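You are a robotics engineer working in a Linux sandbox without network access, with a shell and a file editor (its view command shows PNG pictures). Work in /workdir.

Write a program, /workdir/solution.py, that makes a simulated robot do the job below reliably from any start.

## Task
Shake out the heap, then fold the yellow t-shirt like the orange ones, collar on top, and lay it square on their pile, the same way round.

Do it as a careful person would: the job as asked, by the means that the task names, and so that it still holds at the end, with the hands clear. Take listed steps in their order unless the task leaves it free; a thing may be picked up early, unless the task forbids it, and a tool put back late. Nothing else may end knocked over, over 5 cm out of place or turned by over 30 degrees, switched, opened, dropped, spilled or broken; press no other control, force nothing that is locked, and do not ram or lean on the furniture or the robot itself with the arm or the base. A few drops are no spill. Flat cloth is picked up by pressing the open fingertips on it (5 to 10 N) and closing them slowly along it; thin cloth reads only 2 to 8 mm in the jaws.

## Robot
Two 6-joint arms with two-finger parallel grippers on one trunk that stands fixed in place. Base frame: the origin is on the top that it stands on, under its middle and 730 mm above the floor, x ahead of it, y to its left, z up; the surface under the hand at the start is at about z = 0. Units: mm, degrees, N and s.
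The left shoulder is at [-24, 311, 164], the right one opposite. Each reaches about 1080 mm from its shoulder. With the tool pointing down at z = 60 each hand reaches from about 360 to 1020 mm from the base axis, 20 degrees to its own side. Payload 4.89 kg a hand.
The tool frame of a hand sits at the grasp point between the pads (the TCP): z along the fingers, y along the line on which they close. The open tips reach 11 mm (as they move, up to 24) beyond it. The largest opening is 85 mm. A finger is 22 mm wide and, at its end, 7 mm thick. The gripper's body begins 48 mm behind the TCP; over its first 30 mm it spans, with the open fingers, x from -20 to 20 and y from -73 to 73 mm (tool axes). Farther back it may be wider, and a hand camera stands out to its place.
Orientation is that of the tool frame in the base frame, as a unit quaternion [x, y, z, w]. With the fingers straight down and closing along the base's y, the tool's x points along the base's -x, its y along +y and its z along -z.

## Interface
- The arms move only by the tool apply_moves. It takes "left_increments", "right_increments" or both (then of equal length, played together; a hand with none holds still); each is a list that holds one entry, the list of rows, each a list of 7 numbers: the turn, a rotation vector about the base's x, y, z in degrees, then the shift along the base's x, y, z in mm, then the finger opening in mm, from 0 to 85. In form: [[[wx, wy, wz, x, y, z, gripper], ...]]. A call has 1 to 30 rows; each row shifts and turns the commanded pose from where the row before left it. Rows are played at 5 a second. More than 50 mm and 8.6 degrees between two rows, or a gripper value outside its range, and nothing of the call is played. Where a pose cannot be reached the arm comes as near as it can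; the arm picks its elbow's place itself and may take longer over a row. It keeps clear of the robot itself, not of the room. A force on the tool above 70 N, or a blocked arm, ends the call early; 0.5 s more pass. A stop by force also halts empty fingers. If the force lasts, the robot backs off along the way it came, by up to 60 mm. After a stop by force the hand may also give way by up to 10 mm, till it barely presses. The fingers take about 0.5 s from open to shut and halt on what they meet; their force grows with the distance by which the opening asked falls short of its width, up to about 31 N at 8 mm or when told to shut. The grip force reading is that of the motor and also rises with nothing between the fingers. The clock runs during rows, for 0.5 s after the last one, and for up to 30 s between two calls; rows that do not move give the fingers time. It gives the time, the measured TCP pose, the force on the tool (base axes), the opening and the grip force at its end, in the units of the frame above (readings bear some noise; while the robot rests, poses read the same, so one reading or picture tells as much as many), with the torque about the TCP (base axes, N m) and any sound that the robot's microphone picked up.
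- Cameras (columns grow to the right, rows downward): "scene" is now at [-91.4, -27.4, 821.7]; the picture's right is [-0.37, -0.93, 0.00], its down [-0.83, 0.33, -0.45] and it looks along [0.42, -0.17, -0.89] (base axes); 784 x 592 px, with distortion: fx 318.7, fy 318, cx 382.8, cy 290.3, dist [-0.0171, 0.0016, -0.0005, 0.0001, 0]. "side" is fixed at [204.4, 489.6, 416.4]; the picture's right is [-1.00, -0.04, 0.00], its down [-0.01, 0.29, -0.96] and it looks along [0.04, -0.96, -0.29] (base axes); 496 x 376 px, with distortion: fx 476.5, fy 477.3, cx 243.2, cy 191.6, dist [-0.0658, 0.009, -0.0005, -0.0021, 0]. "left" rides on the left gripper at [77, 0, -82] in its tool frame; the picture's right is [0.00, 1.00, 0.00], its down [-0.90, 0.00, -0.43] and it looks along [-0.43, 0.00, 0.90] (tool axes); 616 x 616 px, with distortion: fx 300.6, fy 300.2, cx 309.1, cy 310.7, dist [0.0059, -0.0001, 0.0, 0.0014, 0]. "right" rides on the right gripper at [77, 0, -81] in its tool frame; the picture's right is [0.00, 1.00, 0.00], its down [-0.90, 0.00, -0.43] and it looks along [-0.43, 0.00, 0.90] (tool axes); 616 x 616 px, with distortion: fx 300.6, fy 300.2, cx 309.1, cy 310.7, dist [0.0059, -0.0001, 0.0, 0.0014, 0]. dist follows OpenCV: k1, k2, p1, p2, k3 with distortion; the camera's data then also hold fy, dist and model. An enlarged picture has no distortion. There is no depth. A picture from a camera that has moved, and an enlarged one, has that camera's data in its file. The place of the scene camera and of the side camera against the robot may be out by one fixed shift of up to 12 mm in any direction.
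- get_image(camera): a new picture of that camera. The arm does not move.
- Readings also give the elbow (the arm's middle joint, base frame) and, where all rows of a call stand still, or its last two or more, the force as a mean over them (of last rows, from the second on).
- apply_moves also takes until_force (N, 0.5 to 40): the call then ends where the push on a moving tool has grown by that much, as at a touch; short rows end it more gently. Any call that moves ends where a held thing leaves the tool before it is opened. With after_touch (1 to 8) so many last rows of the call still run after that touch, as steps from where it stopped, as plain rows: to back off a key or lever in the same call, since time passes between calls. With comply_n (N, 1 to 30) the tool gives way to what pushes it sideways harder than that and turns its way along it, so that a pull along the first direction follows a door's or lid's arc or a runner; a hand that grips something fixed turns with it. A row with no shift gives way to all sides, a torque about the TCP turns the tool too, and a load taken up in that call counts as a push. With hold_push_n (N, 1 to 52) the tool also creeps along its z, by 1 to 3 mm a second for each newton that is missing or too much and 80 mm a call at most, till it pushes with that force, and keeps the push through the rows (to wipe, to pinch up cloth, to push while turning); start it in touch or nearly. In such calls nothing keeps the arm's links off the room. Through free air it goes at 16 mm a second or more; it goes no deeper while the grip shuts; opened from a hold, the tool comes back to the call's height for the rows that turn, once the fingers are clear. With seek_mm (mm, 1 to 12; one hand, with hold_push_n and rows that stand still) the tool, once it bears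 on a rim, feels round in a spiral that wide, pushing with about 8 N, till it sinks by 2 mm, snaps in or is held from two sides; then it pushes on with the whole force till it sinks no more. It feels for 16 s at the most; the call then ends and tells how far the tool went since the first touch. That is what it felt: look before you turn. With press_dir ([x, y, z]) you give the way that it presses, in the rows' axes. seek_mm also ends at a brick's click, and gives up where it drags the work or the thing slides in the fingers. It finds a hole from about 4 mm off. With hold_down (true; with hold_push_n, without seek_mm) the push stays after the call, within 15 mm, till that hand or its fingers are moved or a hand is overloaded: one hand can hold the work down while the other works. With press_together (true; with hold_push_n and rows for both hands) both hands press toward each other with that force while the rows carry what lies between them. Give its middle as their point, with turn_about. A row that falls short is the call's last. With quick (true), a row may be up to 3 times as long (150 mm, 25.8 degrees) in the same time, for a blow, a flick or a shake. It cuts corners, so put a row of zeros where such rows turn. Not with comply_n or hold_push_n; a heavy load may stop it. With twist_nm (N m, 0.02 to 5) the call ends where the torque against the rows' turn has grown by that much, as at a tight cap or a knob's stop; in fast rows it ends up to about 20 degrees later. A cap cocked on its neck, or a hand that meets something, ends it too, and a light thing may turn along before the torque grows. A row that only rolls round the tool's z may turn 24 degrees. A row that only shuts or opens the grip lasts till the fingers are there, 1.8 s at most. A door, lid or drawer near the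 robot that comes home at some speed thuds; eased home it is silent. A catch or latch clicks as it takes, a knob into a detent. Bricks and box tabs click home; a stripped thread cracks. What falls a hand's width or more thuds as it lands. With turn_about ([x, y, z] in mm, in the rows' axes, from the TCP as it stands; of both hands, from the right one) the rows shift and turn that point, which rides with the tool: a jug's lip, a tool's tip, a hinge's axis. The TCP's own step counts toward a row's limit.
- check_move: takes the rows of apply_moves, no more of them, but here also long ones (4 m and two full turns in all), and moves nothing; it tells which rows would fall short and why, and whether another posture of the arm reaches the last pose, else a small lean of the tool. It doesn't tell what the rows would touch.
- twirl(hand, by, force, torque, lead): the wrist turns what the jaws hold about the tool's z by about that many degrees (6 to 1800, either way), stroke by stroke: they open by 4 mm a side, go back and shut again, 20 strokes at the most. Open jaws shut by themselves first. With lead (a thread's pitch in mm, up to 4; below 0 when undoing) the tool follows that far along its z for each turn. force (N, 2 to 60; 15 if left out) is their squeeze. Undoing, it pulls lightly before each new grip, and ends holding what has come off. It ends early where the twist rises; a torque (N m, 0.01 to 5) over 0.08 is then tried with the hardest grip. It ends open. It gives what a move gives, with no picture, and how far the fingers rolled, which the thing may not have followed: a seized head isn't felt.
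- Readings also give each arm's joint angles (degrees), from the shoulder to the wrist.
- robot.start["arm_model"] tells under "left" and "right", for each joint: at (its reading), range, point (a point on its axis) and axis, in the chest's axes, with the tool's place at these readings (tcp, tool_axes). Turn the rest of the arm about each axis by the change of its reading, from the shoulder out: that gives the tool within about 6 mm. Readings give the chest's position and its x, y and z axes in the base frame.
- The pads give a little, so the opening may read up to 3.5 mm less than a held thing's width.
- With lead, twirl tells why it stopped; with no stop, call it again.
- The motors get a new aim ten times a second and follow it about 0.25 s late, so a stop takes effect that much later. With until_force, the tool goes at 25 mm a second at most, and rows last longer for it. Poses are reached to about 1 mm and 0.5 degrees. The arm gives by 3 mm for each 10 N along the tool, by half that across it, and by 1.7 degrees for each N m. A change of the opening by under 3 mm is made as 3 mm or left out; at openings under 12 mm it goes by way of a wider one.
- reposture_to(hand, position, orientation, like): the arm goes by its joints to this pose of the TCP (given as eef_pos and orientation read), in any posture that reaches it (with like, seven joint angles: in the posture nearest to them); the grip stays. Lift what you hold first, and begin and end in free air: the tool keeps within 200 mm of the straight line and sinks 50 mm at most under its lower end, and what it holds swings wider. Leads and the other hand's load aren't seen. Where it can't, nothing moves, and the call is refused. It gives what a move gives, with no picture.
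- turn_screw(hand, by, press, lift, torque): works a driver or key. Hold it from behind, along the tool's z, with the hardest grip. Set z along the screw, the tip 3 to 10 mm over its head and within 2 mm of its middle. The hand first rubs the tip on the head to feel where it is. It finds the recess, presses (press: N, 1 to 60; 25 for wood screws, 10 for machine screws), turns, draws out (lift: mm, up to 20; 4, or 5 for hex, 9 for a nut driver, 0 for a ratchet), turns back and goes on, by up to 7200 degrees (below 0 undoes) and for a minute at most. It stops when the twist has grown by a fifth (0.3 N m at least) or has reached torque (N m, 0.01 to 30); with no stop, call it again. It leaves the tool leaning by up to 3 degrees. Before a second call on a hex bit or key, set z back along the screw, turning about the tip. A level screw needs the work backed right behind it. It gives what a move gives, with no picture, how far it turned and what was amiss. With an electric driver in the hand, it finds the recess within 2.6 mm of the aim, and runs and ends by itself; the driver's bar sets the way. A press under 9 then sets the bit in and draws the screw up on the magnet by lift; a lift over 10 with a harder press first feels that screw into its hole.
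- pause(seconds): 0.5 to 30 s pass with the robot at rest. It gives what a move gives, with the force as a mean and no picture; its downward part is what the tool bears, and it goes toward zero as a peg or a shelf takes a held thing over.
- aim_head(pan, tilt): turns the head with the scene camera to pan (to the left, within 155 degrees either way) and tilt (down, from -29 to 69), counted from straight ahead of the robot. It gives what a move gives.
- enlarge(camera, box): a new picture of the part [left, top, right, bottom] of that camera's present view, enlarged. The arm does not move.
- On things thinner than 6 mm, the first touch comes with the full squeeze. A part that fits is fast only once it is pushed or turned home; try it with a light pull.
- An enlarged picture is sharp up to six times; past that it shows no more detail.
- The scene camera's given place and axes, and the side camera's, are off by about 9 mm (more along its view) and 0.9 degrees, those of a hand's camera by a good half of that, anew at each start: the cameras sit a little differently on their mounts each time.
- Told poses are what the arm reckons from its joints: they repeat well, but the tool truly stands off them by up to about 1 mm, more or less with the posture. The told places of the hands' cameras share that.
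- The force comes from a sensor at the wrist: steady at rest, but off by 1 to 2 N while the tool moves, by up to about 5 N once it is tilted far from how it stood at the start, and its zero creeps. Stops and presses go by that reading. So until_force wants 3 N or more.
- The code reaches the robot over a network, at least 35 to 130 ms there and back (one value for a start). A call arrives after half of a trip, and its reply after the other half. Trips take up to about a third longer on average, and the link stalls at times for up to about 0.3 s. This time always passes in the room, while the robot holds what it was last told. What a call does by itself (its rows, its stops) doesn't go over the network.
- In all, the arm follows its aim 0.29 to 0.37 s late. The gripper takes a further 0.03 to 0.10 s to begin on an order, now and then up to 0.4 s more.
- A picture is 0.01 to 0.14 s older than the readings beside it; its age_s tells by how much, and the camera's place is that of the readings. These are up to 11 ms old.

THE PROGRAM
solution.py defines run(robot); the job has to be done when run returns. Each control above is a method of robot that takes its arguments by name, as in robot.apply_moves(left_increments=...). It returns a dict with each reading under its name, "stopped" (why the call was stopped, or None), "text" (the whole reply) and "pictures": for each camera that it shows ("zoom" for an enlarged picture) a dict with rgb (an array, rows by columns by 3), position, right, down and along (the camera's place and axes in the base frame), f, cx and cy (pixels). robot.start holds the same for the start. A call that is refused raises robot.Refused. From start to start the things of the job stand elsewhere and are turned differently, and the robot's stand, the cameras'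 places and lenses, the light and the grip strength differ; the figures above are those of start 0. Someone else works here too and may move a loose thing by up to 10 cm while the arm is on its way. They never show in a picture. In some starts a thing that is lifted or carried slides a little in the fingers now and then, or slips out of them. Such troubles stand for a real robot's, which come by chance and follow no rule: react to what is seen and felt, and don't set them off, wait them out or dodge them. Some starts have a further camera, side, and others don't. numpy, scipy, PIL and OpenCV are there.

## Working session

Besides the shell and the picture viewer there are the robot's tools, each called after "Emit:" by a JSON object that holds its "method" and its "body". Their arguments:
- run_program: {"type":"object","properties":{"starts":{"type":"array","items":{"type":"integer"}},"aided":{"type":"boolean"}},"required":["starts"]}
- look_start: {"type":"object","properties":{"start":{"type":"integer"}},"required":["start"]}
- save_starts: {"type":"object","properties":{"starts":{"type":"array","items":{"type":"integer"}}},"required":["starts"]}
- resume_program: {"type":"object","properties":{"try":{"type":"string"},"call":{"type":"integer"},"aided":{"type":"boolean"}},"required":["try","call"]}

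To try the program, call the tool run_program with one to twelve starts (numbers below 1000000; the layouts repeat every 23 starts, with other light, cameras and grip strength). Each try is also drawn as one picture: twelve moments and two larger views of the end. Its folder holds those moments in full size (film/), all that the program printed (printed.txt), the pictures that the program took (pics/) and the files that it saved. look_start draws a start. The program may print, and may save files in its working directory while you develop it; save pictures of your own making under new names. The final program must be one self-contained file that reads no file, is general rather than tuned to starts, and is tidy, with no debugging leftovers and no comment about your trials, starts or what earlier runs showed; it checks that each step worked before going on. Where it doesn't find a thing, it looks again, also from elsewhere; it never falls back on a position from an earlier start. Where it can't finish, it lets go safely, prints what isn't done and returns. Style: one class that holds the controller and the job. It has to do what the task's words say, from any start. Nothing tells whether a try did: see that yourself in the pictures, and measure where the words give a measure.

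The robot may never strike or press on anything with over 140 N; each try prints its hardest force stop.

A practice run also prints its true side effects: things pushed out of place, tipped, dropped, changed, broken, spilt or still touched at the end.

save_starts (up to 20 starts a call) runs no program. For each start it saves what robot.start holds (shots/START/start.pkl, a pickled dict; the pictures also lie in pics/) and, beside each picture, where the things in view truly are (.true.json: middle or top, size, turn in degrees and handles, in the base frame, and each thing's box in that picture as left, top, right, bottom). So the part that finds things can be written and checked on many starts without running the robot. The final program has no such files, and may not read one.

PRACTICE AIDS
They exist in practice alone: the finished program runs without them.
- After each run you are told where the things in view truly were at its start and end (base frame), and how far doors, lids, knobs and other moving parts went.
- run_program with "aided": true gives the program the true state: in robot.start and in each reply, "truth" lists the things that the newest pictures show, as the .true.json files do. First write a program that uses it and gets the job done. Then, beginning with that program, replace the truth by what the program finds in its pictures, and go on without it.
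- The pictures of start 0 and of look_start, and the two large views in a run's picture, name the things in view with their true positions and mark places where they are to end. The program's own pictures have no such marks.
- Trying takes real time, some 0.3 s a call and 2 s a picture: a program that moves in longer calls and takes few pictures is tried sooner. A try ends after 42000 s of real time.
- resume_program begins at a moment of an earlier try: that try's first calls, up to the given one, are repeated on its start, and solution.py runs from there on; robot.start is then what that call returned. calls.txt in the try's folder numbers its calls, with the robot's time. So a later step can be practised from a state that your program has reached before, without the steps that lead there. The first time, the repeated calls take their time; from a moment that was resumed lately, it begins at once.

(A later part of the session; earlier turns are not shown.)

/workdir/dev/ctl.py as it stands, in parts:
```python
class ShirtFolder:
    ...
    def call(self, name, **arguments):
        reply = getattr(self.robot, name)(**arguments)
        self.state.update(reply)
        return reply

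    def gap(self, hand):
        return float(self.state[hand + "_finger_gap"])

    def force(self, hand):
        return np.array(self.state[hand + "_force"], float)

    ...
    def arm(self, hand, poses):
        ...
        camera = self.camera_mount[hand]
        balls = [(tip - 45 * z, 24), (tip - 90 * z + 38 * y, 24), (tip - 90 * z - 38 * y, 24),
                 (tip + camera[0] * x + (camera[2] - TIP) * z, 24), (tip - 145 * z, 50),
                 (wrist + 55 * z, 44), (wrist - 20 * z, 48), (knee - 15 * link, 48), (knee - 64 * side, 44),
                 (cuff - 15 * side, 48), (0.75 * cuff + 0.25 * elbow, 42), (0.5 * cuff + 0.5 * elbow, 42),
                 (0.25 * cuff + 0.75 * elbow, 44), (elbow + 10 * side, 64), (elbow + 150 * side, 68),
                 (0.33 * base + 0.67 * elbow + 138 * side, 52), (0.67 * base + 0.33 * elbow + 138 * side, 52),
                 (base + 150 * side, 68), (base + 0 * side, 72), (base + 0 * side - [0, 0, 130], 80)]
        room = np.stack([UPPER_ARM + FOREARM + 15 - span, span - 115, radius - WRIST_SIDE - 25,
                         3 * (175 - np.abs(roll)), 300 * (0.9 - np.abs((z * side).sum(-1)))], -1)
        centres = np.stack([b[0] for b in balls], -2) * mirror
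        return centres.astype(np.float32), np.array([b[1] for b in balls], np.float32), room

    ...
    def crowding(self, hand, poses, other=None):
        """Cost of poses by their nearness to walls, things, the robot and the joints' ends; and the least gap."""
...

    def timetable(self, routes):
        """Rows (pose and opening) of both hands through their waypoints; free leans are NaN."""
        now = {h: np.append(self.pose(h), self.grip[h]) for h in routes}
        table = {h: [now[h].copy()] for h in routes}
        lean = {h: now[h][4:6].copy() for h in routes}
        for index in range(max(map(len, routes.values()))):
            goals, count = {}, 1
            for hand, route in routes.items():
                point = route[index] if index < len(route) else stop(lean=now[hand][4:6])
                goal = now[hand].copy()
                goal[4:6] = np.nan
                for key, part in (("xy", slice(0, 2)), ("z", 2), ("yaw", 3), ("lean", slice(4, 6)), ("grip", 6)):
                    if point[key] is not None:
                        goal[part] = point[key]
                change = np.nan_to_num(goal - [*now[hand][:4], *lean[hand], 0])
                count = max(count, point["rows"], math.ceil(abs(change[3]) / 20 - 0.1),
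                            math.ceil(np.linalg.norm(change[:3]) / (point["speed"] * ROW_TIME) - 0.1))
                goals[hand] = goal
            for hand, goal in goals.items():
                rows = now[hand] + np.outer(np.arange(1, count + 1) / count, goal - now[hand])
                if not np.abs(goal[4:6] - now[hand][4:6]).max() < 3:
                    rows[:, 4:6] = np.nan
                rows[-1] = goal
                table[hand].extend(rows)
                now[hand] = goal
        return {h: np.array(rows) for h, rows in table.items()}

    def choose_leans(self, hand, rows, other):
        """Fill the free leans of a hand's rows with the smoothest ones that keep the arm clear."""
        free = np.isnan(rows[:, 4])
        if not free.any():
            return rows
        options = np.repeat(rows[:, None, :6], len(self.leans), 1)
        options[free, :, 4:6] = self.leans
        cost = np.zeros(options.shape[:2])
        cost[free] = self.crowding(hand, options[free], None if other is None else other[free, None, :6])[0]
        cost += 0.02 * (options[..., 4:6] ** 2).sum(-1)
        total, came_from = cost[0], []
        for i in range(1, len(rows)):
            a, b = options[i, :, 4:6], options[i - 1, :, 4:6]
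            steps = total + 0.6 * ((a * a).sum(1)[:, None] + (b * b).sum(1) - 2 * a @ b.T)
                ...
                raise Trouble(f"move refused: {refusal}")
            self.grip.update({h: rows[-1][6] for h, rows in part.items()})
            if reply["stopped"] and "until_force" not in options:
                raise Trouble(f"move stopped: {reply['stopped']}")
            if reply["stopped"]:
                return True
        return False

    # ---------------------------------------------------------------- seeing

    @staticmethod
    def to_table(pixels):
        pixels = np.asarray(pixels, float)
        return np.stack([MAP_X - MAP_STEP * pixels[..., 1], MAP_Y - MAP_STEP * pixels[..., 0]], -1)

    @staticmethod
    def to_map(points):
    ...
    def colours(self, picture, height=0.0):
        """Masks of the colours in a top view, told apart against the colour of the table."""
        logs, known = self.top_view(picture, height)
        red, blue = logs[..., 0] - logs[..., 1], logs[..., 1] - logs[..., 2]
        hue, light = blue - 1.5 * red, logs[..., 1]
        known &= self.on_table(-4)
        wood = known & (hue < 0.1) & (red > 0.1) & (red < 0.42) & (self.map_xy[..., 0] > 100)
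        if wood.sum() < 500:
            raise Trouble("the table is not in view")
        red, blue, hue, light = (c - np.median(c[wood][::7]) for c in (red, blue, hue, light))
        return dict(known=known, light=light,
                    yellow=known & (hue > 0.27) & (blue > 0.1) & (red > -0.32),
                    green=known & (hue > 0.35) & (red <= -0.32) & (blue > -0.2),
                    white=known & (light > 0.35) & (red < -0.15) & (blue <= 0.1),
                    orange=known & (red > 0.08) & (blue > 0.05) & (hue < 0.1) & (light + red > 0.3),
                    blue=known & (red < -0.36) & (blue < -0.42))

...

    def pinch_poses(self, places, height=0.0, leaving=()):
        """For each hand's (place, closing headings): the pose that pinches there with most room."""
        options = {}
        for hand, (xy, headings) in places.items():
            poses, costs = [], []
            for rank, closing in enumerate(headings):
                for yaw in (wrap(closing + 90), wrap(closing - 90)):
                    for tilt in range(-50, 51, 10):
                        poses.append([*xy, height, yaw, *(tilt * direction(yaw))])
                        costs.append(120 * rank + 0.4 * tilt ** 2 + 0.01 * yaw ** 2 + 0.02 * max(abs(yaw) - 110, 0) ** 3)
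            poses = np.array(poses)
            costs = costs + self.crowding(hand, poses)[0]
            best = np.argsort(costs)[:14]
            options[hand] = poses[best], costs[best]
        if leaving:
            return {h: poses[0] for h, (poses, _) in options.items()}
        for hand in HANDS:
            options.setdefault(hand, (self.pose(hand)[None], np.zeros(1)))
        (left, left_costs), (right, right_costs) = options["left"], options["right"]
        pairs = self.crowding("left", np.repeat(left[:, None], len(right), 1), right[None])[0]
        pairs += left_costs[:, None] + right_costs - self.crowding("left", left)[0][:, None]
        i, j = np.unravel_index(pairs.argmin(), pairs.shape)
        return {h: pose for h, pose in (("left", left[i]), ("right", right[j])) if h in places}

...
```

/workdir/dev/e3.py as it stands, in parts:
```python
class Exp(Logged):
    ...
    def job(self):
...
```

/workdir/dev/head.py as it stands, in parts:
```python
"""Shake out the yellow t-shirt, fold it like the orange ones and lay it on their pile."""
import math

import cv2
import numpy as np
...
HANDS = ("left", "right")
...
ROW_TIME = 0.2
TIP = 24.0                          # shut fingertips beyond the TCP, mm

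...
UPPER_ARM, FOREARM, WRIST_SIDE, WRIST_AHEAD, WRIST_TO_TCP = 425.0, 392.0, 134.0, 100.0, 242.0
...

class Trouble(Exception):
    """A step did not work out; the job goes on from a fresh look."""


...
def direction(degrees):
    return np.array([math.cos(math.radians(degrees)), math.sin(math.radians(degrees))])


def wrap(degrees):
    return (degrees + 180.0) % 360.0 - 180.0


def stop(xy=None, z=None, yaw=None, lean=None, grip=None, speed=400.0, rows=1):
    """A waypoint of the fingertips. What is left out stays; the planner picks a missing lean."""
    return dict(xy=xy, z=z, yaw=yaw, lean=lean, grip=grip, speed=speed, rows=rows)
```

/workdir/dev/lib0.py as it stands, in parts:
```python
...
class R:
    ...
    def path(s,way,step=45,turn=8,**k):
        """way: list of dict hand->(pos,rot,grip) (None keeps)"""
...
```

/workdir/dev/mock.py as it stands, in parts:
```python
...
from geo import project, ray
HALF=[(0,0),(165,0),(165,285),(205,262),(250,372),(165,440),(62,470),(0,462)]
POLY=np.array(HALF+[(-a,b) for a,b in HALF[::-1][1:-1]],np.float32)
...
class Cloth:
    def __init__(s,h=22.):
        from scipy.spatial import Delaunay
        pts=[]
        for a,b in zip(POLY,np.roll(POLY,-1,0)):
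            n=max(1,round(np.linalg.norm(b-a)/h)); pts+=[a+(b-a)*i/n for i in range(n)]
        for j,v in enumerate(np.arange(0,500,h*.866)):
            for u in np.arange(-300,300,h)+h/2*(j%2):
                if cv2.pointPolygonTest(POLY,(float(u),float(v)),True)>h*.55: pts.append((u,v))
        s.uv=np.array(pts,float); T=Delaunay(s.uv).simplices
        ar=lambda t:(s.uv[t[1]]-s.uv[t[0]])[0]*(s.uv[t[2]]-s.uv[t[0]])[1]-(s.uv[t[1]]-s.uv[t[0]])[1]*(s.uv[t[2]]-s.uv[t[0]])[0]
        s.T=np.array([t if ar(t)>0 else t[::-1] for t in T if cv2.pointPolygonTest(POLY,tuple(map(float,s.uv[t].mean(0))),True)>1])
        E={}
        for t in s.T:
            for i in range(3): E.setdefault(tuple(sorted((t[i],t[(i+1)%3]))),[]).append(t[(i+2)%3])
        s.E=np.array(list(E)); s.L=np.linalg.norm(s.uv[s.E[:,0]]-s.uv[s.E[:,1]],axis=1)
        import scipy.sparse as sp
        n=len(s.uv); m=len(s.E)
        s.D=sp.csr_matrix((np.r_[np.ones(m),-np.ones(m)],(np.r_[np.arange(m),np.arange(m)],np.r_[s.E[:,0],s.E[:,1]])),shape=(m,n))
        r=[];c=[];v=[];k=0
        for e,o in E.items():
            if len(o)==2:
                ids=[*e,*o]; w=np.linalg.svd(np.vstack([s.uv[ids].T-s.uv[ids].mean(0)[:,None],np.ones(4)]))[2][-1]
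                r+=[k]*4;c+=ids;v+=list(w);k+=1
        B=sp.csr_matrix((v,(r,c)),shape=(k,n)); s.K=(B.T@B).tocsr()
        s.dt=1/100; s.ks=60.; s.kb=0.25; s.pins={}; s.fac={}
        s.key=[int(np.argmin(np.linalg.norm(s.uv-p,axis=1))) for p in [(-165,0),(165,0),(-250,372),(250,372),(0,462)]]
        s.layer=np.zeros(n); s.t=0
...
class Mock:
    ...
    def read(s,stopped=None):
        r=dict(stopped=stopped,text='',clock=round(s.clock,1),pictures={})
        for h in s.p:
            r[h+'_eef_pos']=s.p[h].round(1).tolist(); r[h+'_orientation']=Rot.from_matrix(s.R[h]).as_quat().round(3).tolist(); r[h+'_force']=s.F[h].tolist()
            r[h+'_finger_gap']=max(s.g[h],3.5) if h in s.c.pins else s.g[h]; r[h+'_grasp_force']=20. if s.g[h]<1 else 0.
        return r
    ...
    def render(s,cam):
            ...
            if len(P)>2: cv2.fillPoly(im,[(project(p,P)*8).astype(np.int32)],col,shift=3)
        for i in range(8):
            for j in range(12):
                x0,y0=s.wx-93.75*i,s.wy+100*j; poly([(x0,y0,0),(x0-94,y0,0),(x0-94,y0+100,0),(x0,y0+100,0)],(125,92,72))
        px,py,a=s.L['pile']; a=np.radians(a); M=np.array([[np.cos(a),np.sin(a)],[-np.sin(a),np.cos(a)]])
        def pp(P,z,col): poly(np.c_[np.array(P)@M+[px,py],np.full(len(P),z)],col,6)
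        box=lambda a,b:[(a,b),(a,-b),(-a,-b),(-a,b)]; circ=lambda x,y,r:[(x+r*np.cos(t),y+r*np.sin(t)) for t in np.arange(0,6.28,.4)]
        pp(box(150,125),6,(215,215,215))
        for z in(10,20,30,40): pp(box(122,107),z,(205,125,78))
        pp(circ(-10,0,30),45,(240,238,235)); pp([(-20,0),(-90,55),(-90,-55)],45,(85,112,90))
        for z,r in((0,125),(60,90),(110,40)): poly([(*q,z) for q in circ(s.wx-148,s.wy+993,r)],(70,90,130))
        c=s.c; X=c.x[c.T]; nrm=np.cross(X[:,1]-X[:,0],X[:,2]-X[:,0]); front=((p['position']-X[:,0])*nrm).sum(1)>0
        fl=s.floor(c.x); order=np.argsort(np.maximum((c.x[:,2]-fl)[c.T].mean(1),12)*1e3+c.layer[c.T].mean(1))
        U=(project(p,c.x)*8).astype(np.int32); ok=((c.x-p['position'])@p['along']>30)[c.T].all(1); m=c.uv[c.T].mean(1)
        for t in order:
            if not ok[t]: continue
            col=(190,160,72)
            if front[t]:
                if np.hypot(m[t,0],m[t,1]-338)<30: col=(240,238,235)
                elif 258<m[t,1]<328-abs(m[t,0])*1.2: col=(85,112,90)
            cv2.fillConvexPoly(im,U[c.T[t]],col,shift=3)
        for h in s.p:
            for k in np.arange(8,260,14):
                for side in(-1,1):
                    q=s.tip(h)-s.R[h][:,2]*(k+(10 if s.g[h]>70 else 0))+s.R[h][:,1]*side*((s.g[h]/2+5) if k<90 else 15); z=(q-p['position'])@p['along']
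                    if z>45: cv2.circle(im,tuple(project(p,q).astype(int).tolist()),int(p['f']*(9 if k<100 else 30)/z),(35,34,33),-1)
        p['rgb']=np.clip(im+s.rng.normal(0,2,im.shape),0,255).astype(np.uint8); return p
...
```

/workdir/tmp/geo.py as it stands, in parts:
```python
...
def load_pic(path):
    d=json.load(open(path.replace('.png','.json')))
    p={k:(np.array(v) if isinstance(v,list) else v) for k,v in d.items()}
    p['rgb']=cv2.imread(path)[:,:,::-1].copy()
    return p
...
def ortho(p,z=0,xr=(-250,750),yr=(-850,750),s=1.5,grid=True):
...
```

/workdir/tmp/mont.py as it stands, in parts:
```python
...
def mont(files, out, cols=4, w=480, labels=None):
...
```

View /workdir/tmp/m1.png

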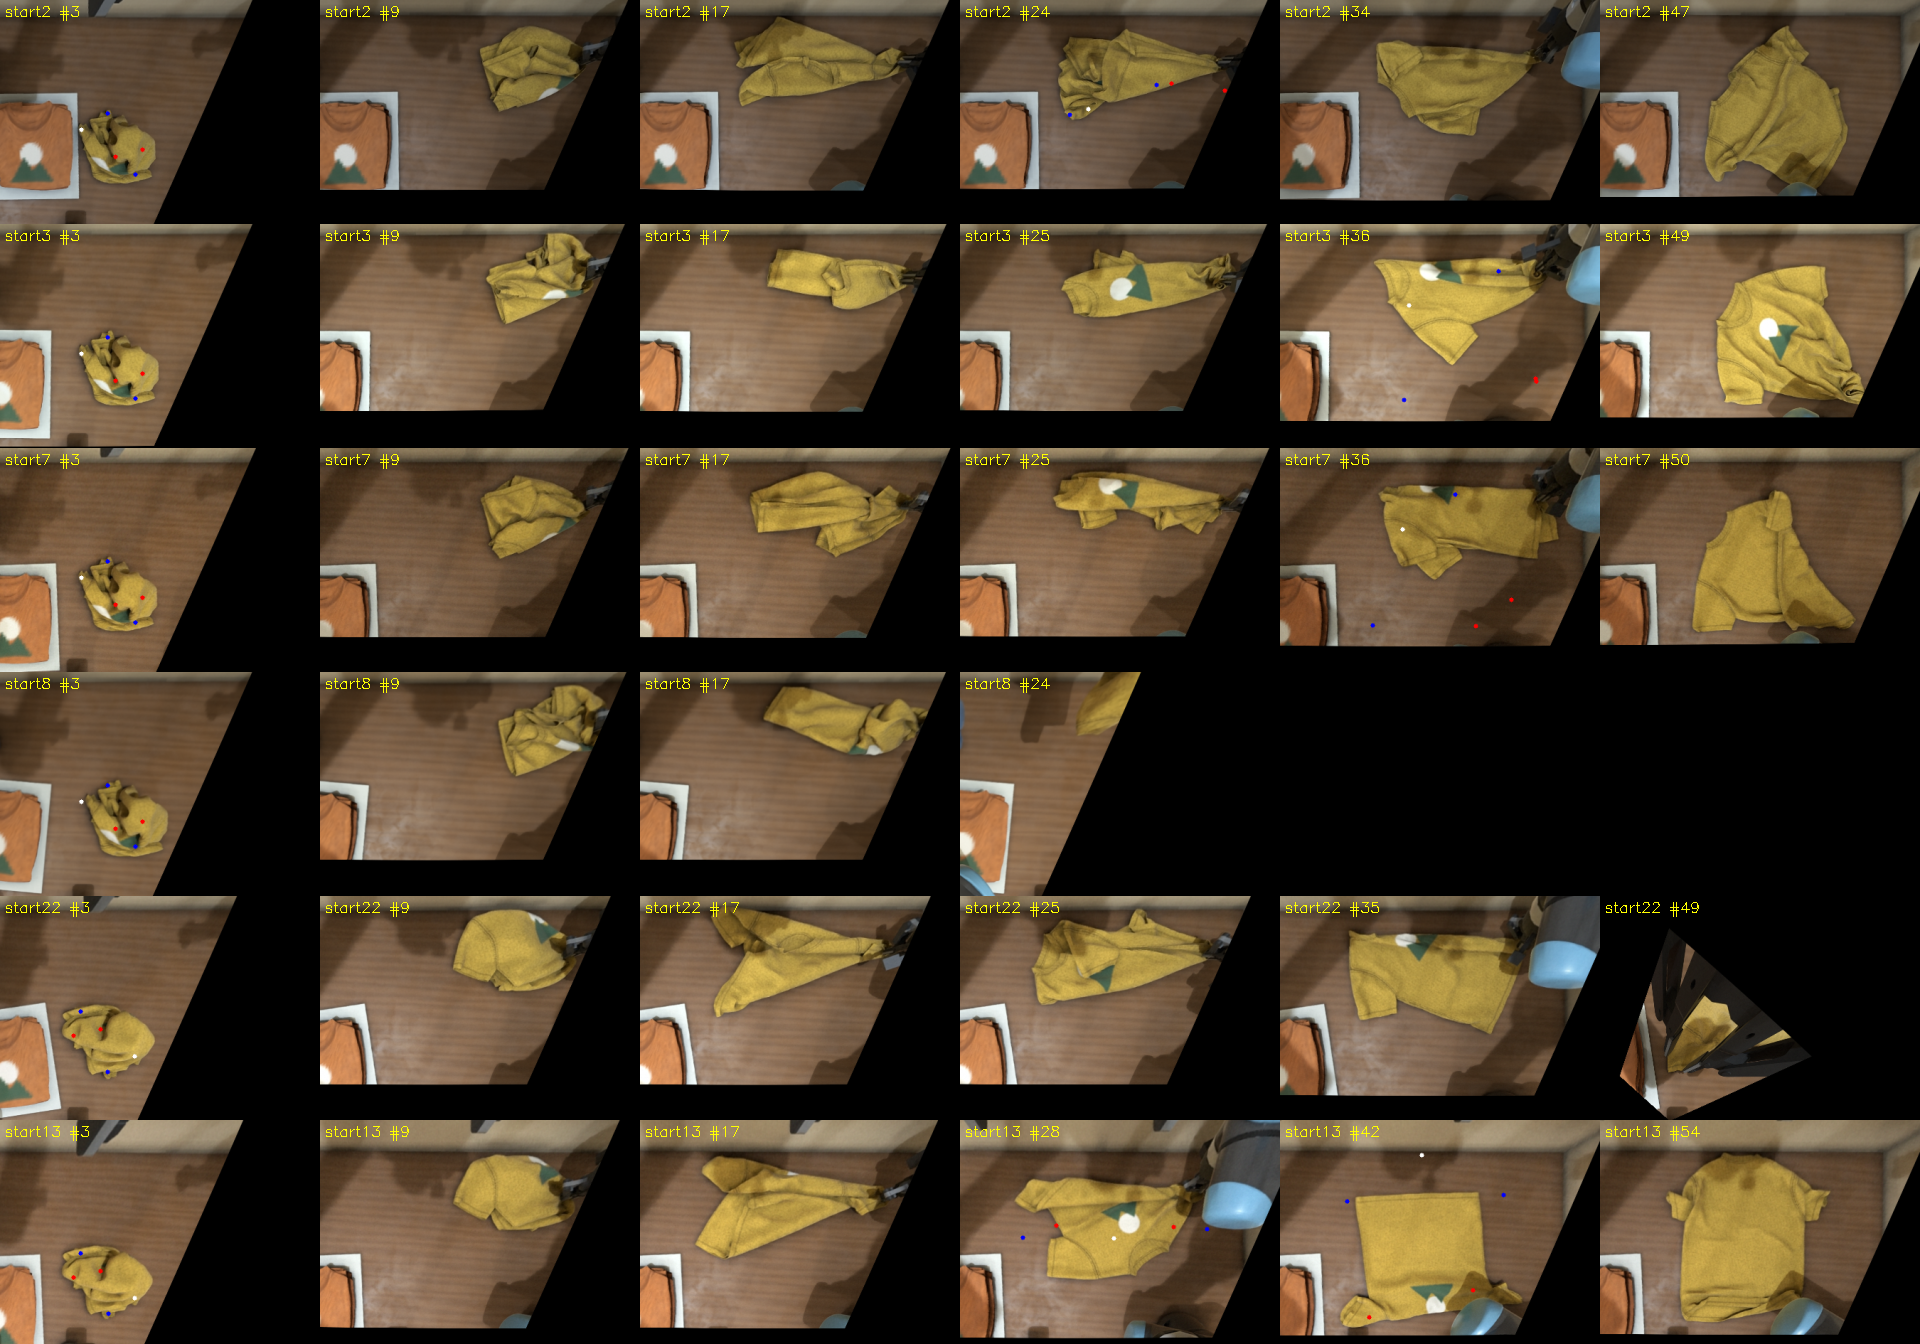

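```bash
cd /workdir; grep -h -E "^heap|^tip" runs/006_start{2,3,7,8,0,5,6,9,10,12,13,22}/log.txt | head -60; python3 - <<'E'
import sys; sys.path[:0]=['tmp']
from geo import *; from mont import mont
import glob
ims=[];lab=[]
for i in (6,9,2,3):
    f=sorted(glob.glob(f'runs/006_start{i}/pics/*_right.png'))[1]
    ims.append(ortho(load_pic(f),40,(130,430),(-280,20),0.6,grid=True)); lab.append(f[-30:])
mont(ims,'tmp/m1.png',4,480,lab)
E
```

```text
heap [259.4, -130.1]
tip [540.0, -248.0] [0.5, 0.9] length 269.3
tip [560.0, -66.0] [0.4, 0.9] length 452.8
tip [406.0, -82.0] [-0.2, 1.0] length 444.8
heap [259.3, -123.2]
tip [530.0, -266.0] [0.1, 1.0] length 250.4
tip [530.0, -158.0] [-0.2, 1.0] length 357.3
tip [494.0, -86.0] [-0.1, 1.0] length 431.8
heap [262.0, -130.3]
tip [536.0, -250.0] [0.3, 1.0] length 270.4
tip [544.0, -108.0] [0.4, 0.9] length 412.7
tip [542.0, -64.0] [0.0, 1.0] length 457.3
heap [258.9, -123.8]
tip [538.0, -298.0] [0.5, 0.9] length 216.6
tip [552.0, -144.0] [-0.3, 0.9] length 372.0
tip [588.0, -260.0] [0.5, -0.9] length 320.3
heap [288.0, -136.2]
tip [524.0, -228.0] [-0.1, 1.0] length 279.4
tip [430.0, -38.0] [-0.1, 1.0] length 476.3
tip [592.0, -254.0] [0.5, -0.9] length 320.6
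heap [282.6, -136.5]
tip [498.0, -228.0] [-0.3, 0.9] length 282.1
tip [418.0, -18.0] [-0.4, 0.9] length 500.6
heap [286.8, -136.7]
tip [502.0, -226.0] [-0.3, 0.9] length 285.4
tip [394.0, -30.0] [-0.2, 1.0] length 494.5
heap [272.3, -138.3]
tip [454.0, -224.0] [-0.4, 0.9] length 300.1
tip [396.0, -18.0] [-0.4, 0.9] length 512.9
heap [280.9, -139.6]
tip [480.0, -228.0] [-0.4, 0.9] length 290.6
tip [458.0, -22.0] [-0.3, 1.0] length 497.8
heap [278.2, -137.0]
tip [488.0, -232.0] [-0.4, 0.9] length 286.6
tip [476.0, -24.0] [-0.1, 1.0] length 495.0
heap [227.5, -89.3]
tip [446.0, -174.0] [-0.4, 0.9] length 292.2
tip [330.0, 44.0] [-0.3, 1.0] length 524.6
heap [280.4, -92.1]
tip [478.0, -172.0] [-0.4, 0.9] length 301.2
tip [346.0, -12.0] [-0.8, 0.6] length 487.6
tip [474.0, -2.0] [0.1, 1.0] length 471.8
```

View /workdir/tmp/m1.png

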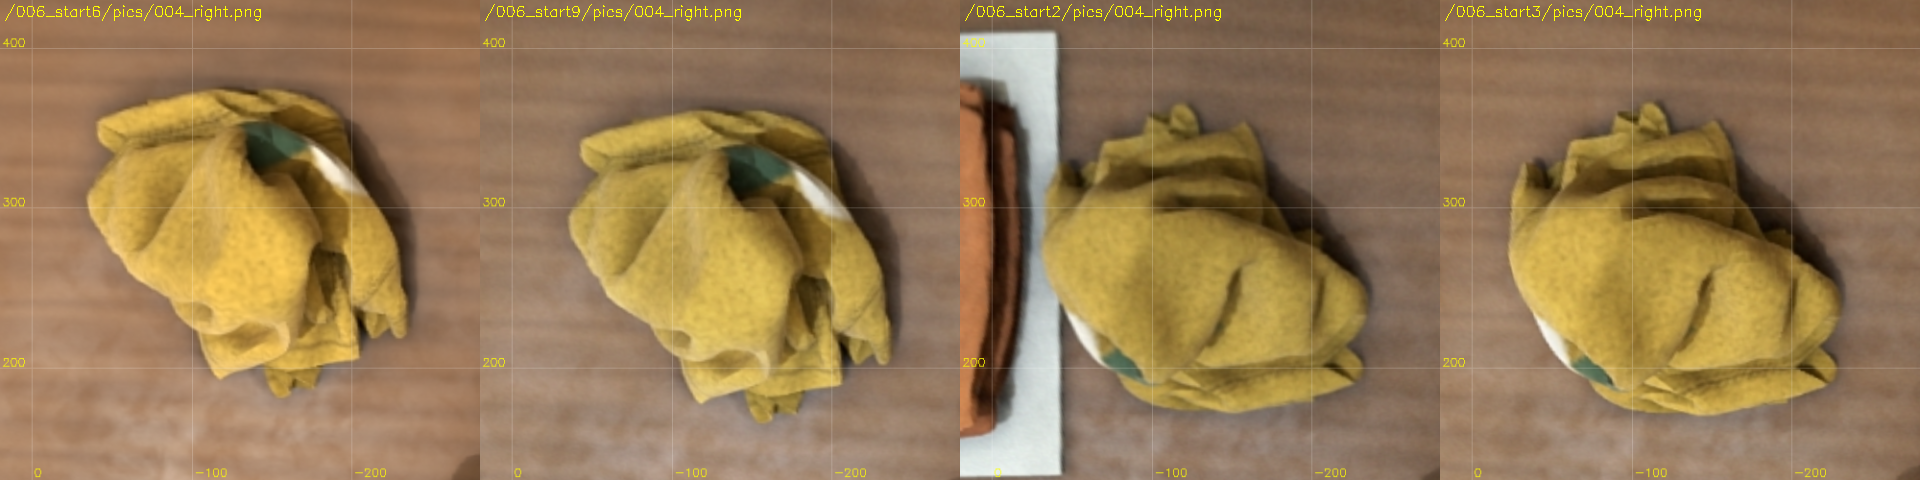

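```bash
cd /workdir
python3 - <<'E'
import pickle,json,glob
s=pickle.load(open('shots/0/start.pkl','rb'))
m=s['arm_model']['right']; print({k:m[k] for k in ('range','at')})
for i in (0,2,1):
    for f in glob.glob(f'shots/{i}/pics/*scene.true.json'):
        for t in json.load(open(f)):
            if 'yellow' in t['name'] or (i==0): print(i,{k:v for k,v in t.items() if k!='box'})
E
python3 - <<'E'
import sys; sys.path[:0]=['/workdir/tmp']
from geo import *; from mont import mont
import glob
ims=[];lab=[]
for i in (6,9,2,13):
    f=sorted(glob.glob(f'/workdir/runs/006_start{i}/pics/*_left.png'))[1]
    ims.append(ortho(load_pic(f),40,(0,450),(-50,400),0.9,grid=True)); lab.append(f[-30:])
mont(ims,'/workdir/tmp/m1.png',4,480,lab)
E
```

```text
{'range': [[-170.0, 170.0], [-95.0, 112.0], [0.0, 0.0], [2.0, 164.0], [-66.0, 273.0], [-170.0, 170.0], [-175.0, 175.0]], 'at': [-23.18, -27.88, 0.0, 112.98, 85.02, 89.97, -23.21]}Traceback (most recent call last):
  File "<stdin>", line 7, in <module>
TypeError: string indices must be integers, not 'str'
```

View /workdir/tmp/m1.png

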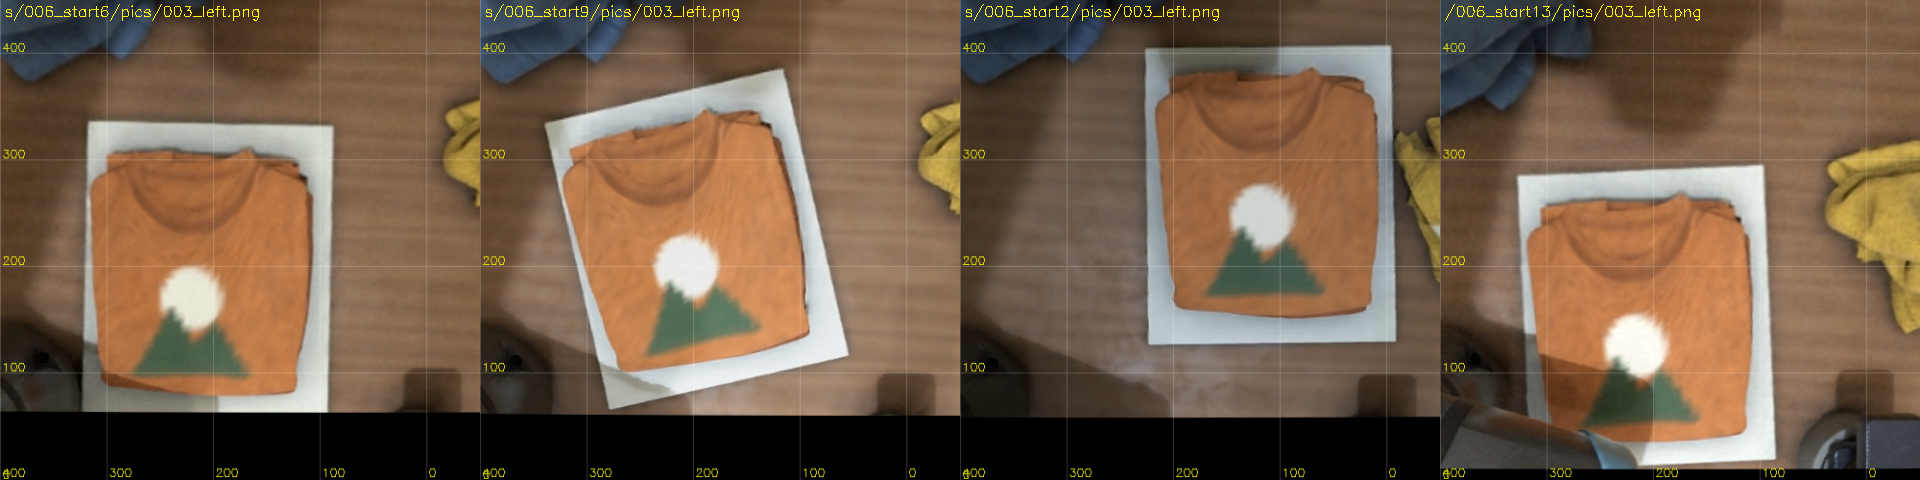

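```bash
cd /workdir; python3 - <<'E'
import re
p='dev/head.py'; s=open(p).read()
s=s[:s.index('def stop(')]+'''def left_of(v):
    return np.array([-v[1], v[0]])


def stop(xy=None, z=None, yaw=None, lean=None, grip=None, speed=400.0, rows=1, wish=None):
    """A waypoint of the fingertips. What is left out stays; the planner picks a missing lean, near the wish."""
    return dict(xy=xy, z=z, yaw=yaw, lean=lean, grip=grip, speed=speed, rows=rows, wish=wish)


'''
open(p,'w').write(s)

p='dev/ctl.py'; s=open(p).read()
s=s.replace("UPPER_ARM + FOREARM + 15 - span, span - 115","UPPER_ARM + FOREARM - 10 - span, span - 125")
a=s.index('    def timetable(');b=s.index('    # ---------------------------------------------------------------- seeing')
s=s[:a]+'''    def timetable(self, routes):
        """Rows (pose, opening, wished lean, its weight) of the hands through their waypoints; free leans are NaN."""
        now = {h: np.array([*self.pose(h), self.grip[h], *self.pose(h)[4:6], 0.02]) for h in routes}
        table = {h: [now[h].copy()] for h in routes}
        for index in range(max(map(len, routes.values()))):
            goals, count = {}, 1
            for hand, route in routes.items():
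                point = route[index] if index < len(route) else stop(lean=now[hand][4:6])
                goal = now[hand].copy()
                goal[4:6], goal[7:] = np.nan, (0, 0, 0.02 if point["wish"] is None else 0.4)
                for key, part in (("xy", slice(0, 2)), ("z", 2), ("yaw", 3), ("lean", slice(4, 6)), ("grip", 6),
                                  ("lean", slice(7, 9)), ("wish", slice(7, 9))):
                    if point[key] is not None:
                        goal[part] = point[key]
                change = goal - now[hand]
                count = max(count, point["rows"], math.ceil(abs(change[3]) / 20 - 0.1),
                            math.ceil(np.linalg.norm(change[:3]) / (point["speed"] * ROW_TIME) - 0.1))
                goals[hand] = goal
            for hand, goal in goals.items():
                rows = now[hand] + np.outer(np.arange(1, count + 1) / count, goal - now[hand])
                if not np.abs(goal[4:6] - now[hand][4:6]).max() < 3:
                    rows[:, 4:6] = np.nan
                rows[-1] = goal
                table[hand].extend(rows)
                now[hand] = goal
        return {h: np.array(rows) for h, rows in table.items()}

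    def choose_leans(self, hand, rows, other):
        """Fill the free leans of a hand's rows with the smoothest ones that keep the arm clear."""
        free = np.isnan(rows[:, 4])
        if not free.any():
            return rows
        options = np.repeat(rows[:, None, :6], len(self.leans), 1)
        options[free, :, 4:6] = self.leans
        cost = np.zeros(options.shape[:2])
        cost[free] = self.crowding(hand, options[free], None if other is None else other[free, None, :6])[0]
        cost += rows[:, 9:] * ((options[..., 4:6] - rows[:, None, 7:9]) ** 2).sum(-1)
        total, came_from = cost[0], []
        for i in range(1, len(rows)):
            a, b = options[i, :, 4:6], options[i - 1, :, 4:6]
            steps = total + 0.6 * ((a * a).sum(1)[:, None] + (b * b).sum(1) - 2 * a @ b.T)
            came_from.append(steps.argmin(1))
            total = cost[i] + steps.min(1)
        picks = [int(total.argmin())]
        for back in reversed(came_from):
            picks.append(int(back[picks[-1]]))
        leans = options[np.arange(len(rows)), picks[::-1], 4:6]
        rows = rows.copy()
        rows[free, 4:6] = ndimage.convolve1d(leans, [0.25, 0.5, 0.25], axis=0, mode="nearest")[free]
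        return rows

    def plan(self, routes):
        """Rows (pose and opening) for the hands that move, clear of the room and of each other."""
        table = self.timetable(routes)
        count = len(next(iter(table.values())))
        plan = {h: None if h in table else np.tile(self.pose(h), (count, 1)) for h in HANDS}
        for hand in list(table) + list(table)[:len(table) - 1]:
            plan[hand] = self.choose_leans(hand, table[hand], plan[HANDS[hand == "left"]])
        turns = np.max([np.linalg.norm(np.diff(plan[h][:, 3:6], axis=0), axis=1) for h in table], 0)
        times = np.concatenate([[0]] + [i + np.arange(1, n + 1) / n
                                        for i, n in enumerate(np.maximum(np.ceil(turns / 23), 1))])
        plan = {h: np.stack([np.interp(times, np.arange(count), c) for c in plan[h].T[:7]], 1) for h in HANDS}
        for hand in table:
            gaps = self.crowding(hand, plan[hand][:, :6], plan[HANDS[hand == "left"]][:, :6])[1]
            self.check_gaps(hand, gaps, plan[hand])
        return {h: plan[h] for h in table}

    def check_gaps(self, hand, gaps, rows):
        if gaps.min() < min(gaps[0], 0) - 12:
            raise NoWay(f"no free way for the {hand} arm")

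    def move(self, **routes):
        """Take the hands through their waypoints together."""
        plan, increments = self.plan(routes), {}
        for hand, rows in plan.items():
            axes = self.axes(rows[:, :6])
            tcp = rows[:, :3] - TIP * axes[:, :, 2]
            pressing = self.force(hand)[2]
            if pressing > 3:            # the commanded pose lies under the measured one
                tcp[0, 2] -= 0.3 * min(pressing, 20)
            turns = Rotation.from_matrix(axes[1:] @ np.swapaxes(axes[:-1], 1, 2)).as_rotvec(degrees=True)
            increments[hand] = np.column_stack([turns, np.diff(tcp, axis=0), np.clip(rows[1:, 6], 0, 85)])
        for first in range(0, len(increments[hand]), 30):
            stopped = self.play({h: rows[first:first + 30] for h, rows in increments.items()}, quick=True)
            miss = max(np.linalg.norm(self.pose(h)[:3] - rows[:first + 31][-1, :3]) for h, rows in plan.items())
            if stopped or miss > 14:
                raise Trouble(f"a move ended early: {stopped or 'out of reach'}")

    def play(self, increments, **options):
        """Play rows as they are; tell why they were stopped, if they were."""
        rows = {h + "_increments": [np.round(part, 3).tolist()] for h, part in increments.items()}
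        try:
            reply = self.call("apply_moves", **rows, **options)
        except self.robot.Refused as refusal:
            raise Trouble(f"a move was refused: {refusal}")
        self.grip.update({h: float(part[-1][6]) for h, part in increments.items()})
        return reply["stopped"]

'''+s[b:]
s=s.replace("yellow=known & (hue > 0.27) & (blue > 0.1) & (red > -0.32),","yellow=known & (hue > 0.27) & (blue > 0.1) & (red > -0.32) & (light > -0.7),")
s=s.replace("green=known & (hue > 0.35) & (red <= -0.32) & (blue > -0.2),","green=known & (hue > 0.35) & (red <= -0.32) & (blue > -0.2) & (light > -0.7),")
s=s[:s.index('    def pinch_poses(')]+'''    def pinch_poses(self, grasps, height, alone=False):
        """For each hand's grasp, the pose with most room; and the cost of these poses."""
        options = {}
        for hand, grasp in grasps.items():
            poses, costs = [], []
            for rank, closing in enumerate(grasp.closings):
                for yaw in (wrap(closing + 90), wrap(closing - 90)):
                    for tilt in range(-50, 51, 10):
                        lean = tilt * direction(yaw) + direction(closing) * (direction(closing) @ grasp.wish)
                        poses.append([*grasp.place, height, yaw, *lean])
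                        rolls = np.abs([yaw, yaw + grasp.turn])
                        costs.append(120 * rank + 0.4 * ((lean - grasp.wish) ** 2).sum() + 0.005 * (rolls ** 2).sum()
                                     + 0.02 * (np.maximum(rolls - 110, 0) ** 3).sum())
            poses = np.array(poses)
            costs = costs + self.crowding(hand, poses)[0]
            best = np.argsort(costs)[:16]
            options[hand] = poses[best], costs[best]
        if alone:
            return {hand: poses[best[0]]}, costs[best[0]]
        for hand in HANDS:
            options.setdefault(hand, (self.pose(hand)[None], np.zeros(1)))
        (left, left_costs), (right, right_costs) = options["left"], options["right"]
        pairs = self.crowding("left", np.repeat(left[:, None], len(right), 1), right[None])[0]
        pairs += left_costs[:, None] + right_costs - self.crowding("left", left)[0][:, None]
        i, j = np.unravel_index(pairs.argmin(), pairs.shape)
        return {h: pose for h, pose in (("left", left[i]), ("right", right[j])) if h in grasps}, pairs[i, j]

    def approach(self, grasps, height, opening, clearance):
        """Bring the open fingertips just over their places: both together, else one after the other."""
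        routes = {}
        for hand, pose in self.pinch_poses(grasps, height)[0].items():
            lean = pose[4:6]
            tilts = np.abs(np.sin(np.radians([lean @ direction(pose[3]), lean @ direction(pose[3] + 90)])))
            level = height + 2 + tilts @ [11, opening / 2 + 7]
            routes[hand] = [stop(pose[:2], height + clearance, pose[3], lean, opening, speed=650),
                            stop(z=level + 14, lean=lean, speed=550), stop(z=level, lean=lean)]
        for order in ([list(routes)], [[h] for h in routes], [[h] for h in routes][::-1]):
            try:
                for hands in order:
                    self.move(**{h: routes[h] for h in hands})
                return
            except NoWay:
                self.clear_hands(*routes)
        raise Trouble("the hands cannot get at the cloth")

    def pinch(self, grasps, height=0.0, opening=OPENING, clearance=110.0, wait=4):
        """Press the open fingertips on the cloth at each hand's place and shut them slowly along it."""
        self.approach(grasps, height, opening, clearance)
        rows = np.zeros((wait + 7, 7))
        rows[:, 6] = opening * np.concatenate([np.ones(wait), np.linspace(0.8, 0, 5), np.zeros(2)])
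        rows[wait:wait + 5, 3] = [0.6, -0.6, 0.6, -0.6, 0.6]    # rows that move do not wait for the fingers
        self.play({h: rows for h in grasps}, hold_push_n=7.0)
        self.check_hold(*grasps)

    def holds(self, hand):
        return self.grip[hand] == 0 and 1.0 < self.gap(hand) < 30

    def check_hold(self, *hands):
        for hand in hands:
            if not self.holds(hand):
                raise Trouble(f"the {hand} hand holds no cloth")
'''
open(p,'w').write(s)

p='dev/head.py'; s=open(p).read()
s=s.replace('import math\n','import math\nfrom collections import namedtuple\n')
s=s.replace('''TIP = 24.0 ''','''OPENING = 40.0                      # of the fingers for a pinch, mm
TIP = 24.0 ''')
s=s.replace('''class Trouble(Exception):
    """A step did not work out; the job goes on from a fresh look."""
''','''# Where to pinch, the headings along which the fingers may close, the hand's turn to come, the lean wished for.
Grasp = namedtuple("Grasp", "place closings turn wish", defaults=(0.0, np.zeros(2)))


class Trouble(Exception):
    """A step did not work out; the job goes on from a fresh look."""


class NoWay(Trouble):
    """The planner found no free way; nothing has moved."""
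''')
open(p,'w').write(s)

p='dev/mock.py'; s=open(p).read()
s=s.replace("HALF=[(0,0),(165,0),(165,285),(205,262),(250,372),(165,440),(62,470),(0,462)]","HALF=[(0,0),(168,0),(175,286),(216,266),(279,352),(220,400),(156,436),(74,468),(60,481),(0,471)]")
s=s.replace("[(-165,0),(165,0),(-250,372),(250,372),(0,462)]","[(-168,0),(168,0),(-279,352),(279,352),(0,471)]")
s=s.replace("258<m[t,1]<328-abs(m[t,0])*1.2","267<m[t,1]<335-abs(m[t,0])*1.15")
s=s.replace("box(122,107)","box(115,103)")
open(p,'w').write(s)
E
python3 - <<'E'
import json,glob
for i in (0,2):
    for f in glob.glob(f'/workdir/shots/{i}/pics/*scene.true.json'):
        d=json.load(open(f)); print(i,str(d)[:1500])
E
```

```text
0 {'time_s': 0.0, 'things': [{'name': 'yellow t-shirt', 'centre': [283.0, -137.0, 35.0], 'corners': [[183.0, -109.0, 6.0], [218.0, -234.0, 10.0], [368.0, -175.0, 10.0], [351.0, -28.0, 4.0]], 'top_z': 128.0, 'own_corners': [[288.0, -56.0, 2.0], [306.0, -132.0, 1.0], [185.0, -153.0, 1.0], [356.0, -76.0, 3.0]], 'lies_open': 0.17, 'neck': [230.0, -228.0, 2.0], 'box': [328, 264, 414, 331]}, {'name': 'folded orange t-shirt', 'centre': [248.0, 127.0, 37.0], 'size': [215.0, 244.0, 21.0], 'yaw': -88.0, 'tilt': 0, 'foot_top_z': [27.0, 47.0], 'box': [234, 293, 328, 393]}, {'name': 'folded orange t-shirt', 'centre': [246.0, 119.0, 16.0], 'size': [215.0, 244.0, 21.0], 'yaw': -90.0, 'tilt': 0, 'foot_top_z': [4.0, 28.0], 'box': [259, 297, 332, 395]}, {'name': 'laundry board', 'centre': [247.0, 120.0, 3.0], 'size': [250.0, 300.0, 6.0], 'yaw': -89.0, 'tilt': 0, 'foot_top_z': [0.0, 6.0], 'box': [230, 280, 350, 417]}]}
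2 {'time_s': 0.0, 'things': [{'name': 'yellow t-shirt', 'centre': [263.0, -119.0, 35.0], 'corners': [[178.0, -81.0, 10.0], [195.0, -227.0, 4.0], [363.0, -147.0, 6.0], [329.0, -23.0, 10.0]], 'top_z': 128.0, 'own_corners': [[259.0, -200.0, 2.0], [240.0, -124.0, 1.0], [361.0, -102.0, 1.0], [190.0, -180.0, 3.0]], 'lies_open': 0.17, 'neck': [316.0, -28.0, 1.0], 'box': [293, 261, 405, 343]}, {'name': 'folded orange t-shirt', 'centre': [274.0, 109.0, 37.0], 'size': [215.0, 244.0, 21.0], 'yaw': -88.0, 'tilt': 0, 'foot_top_z': [27.0, 47.0], 'box': [180, 278, 303, 406]}, {'name': 'folded orange t-shirt', 'centre': [272.0, 102.0, 16.0], 'size': [215.0, 244.0, 21.0], 'yaw': -90.0, 'tilt': 0, 'foot_top_z': [4.0, 28.0], 'box': [218, 284, 307, 408]}, {'name': 'laundry board', 'centre': [273.0, 103.0, 3.0], 'size': [250.0, 300.0, 6.0], 'yaw': -89.0, 'tilt': 0, 'foot_top_z': [0.0, 6.0], 'box': [172, 262, 331, 437]}, {'name': 'blue shorts', 'centre': [502.0, 333.0, 33.0], 'corners': [[384.0, 395.0, 10.0], [467.0, 212.0, 1.0], [623.0, 359.0, 1.0], [517.0, 467.0, 7.0]], 'top_z': 123.0, 'own_corners': [[554.0, 324.0, 1.0], [549.0, 441.0, 1.0], [441.0, 456.0, 3.0], [414.0, 306.0, 3.0]], 'lies_open': 0.18, 'neck': [485.0, 411.0, 1.0], 'box': [54, 243, 176, 356]}]}
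```

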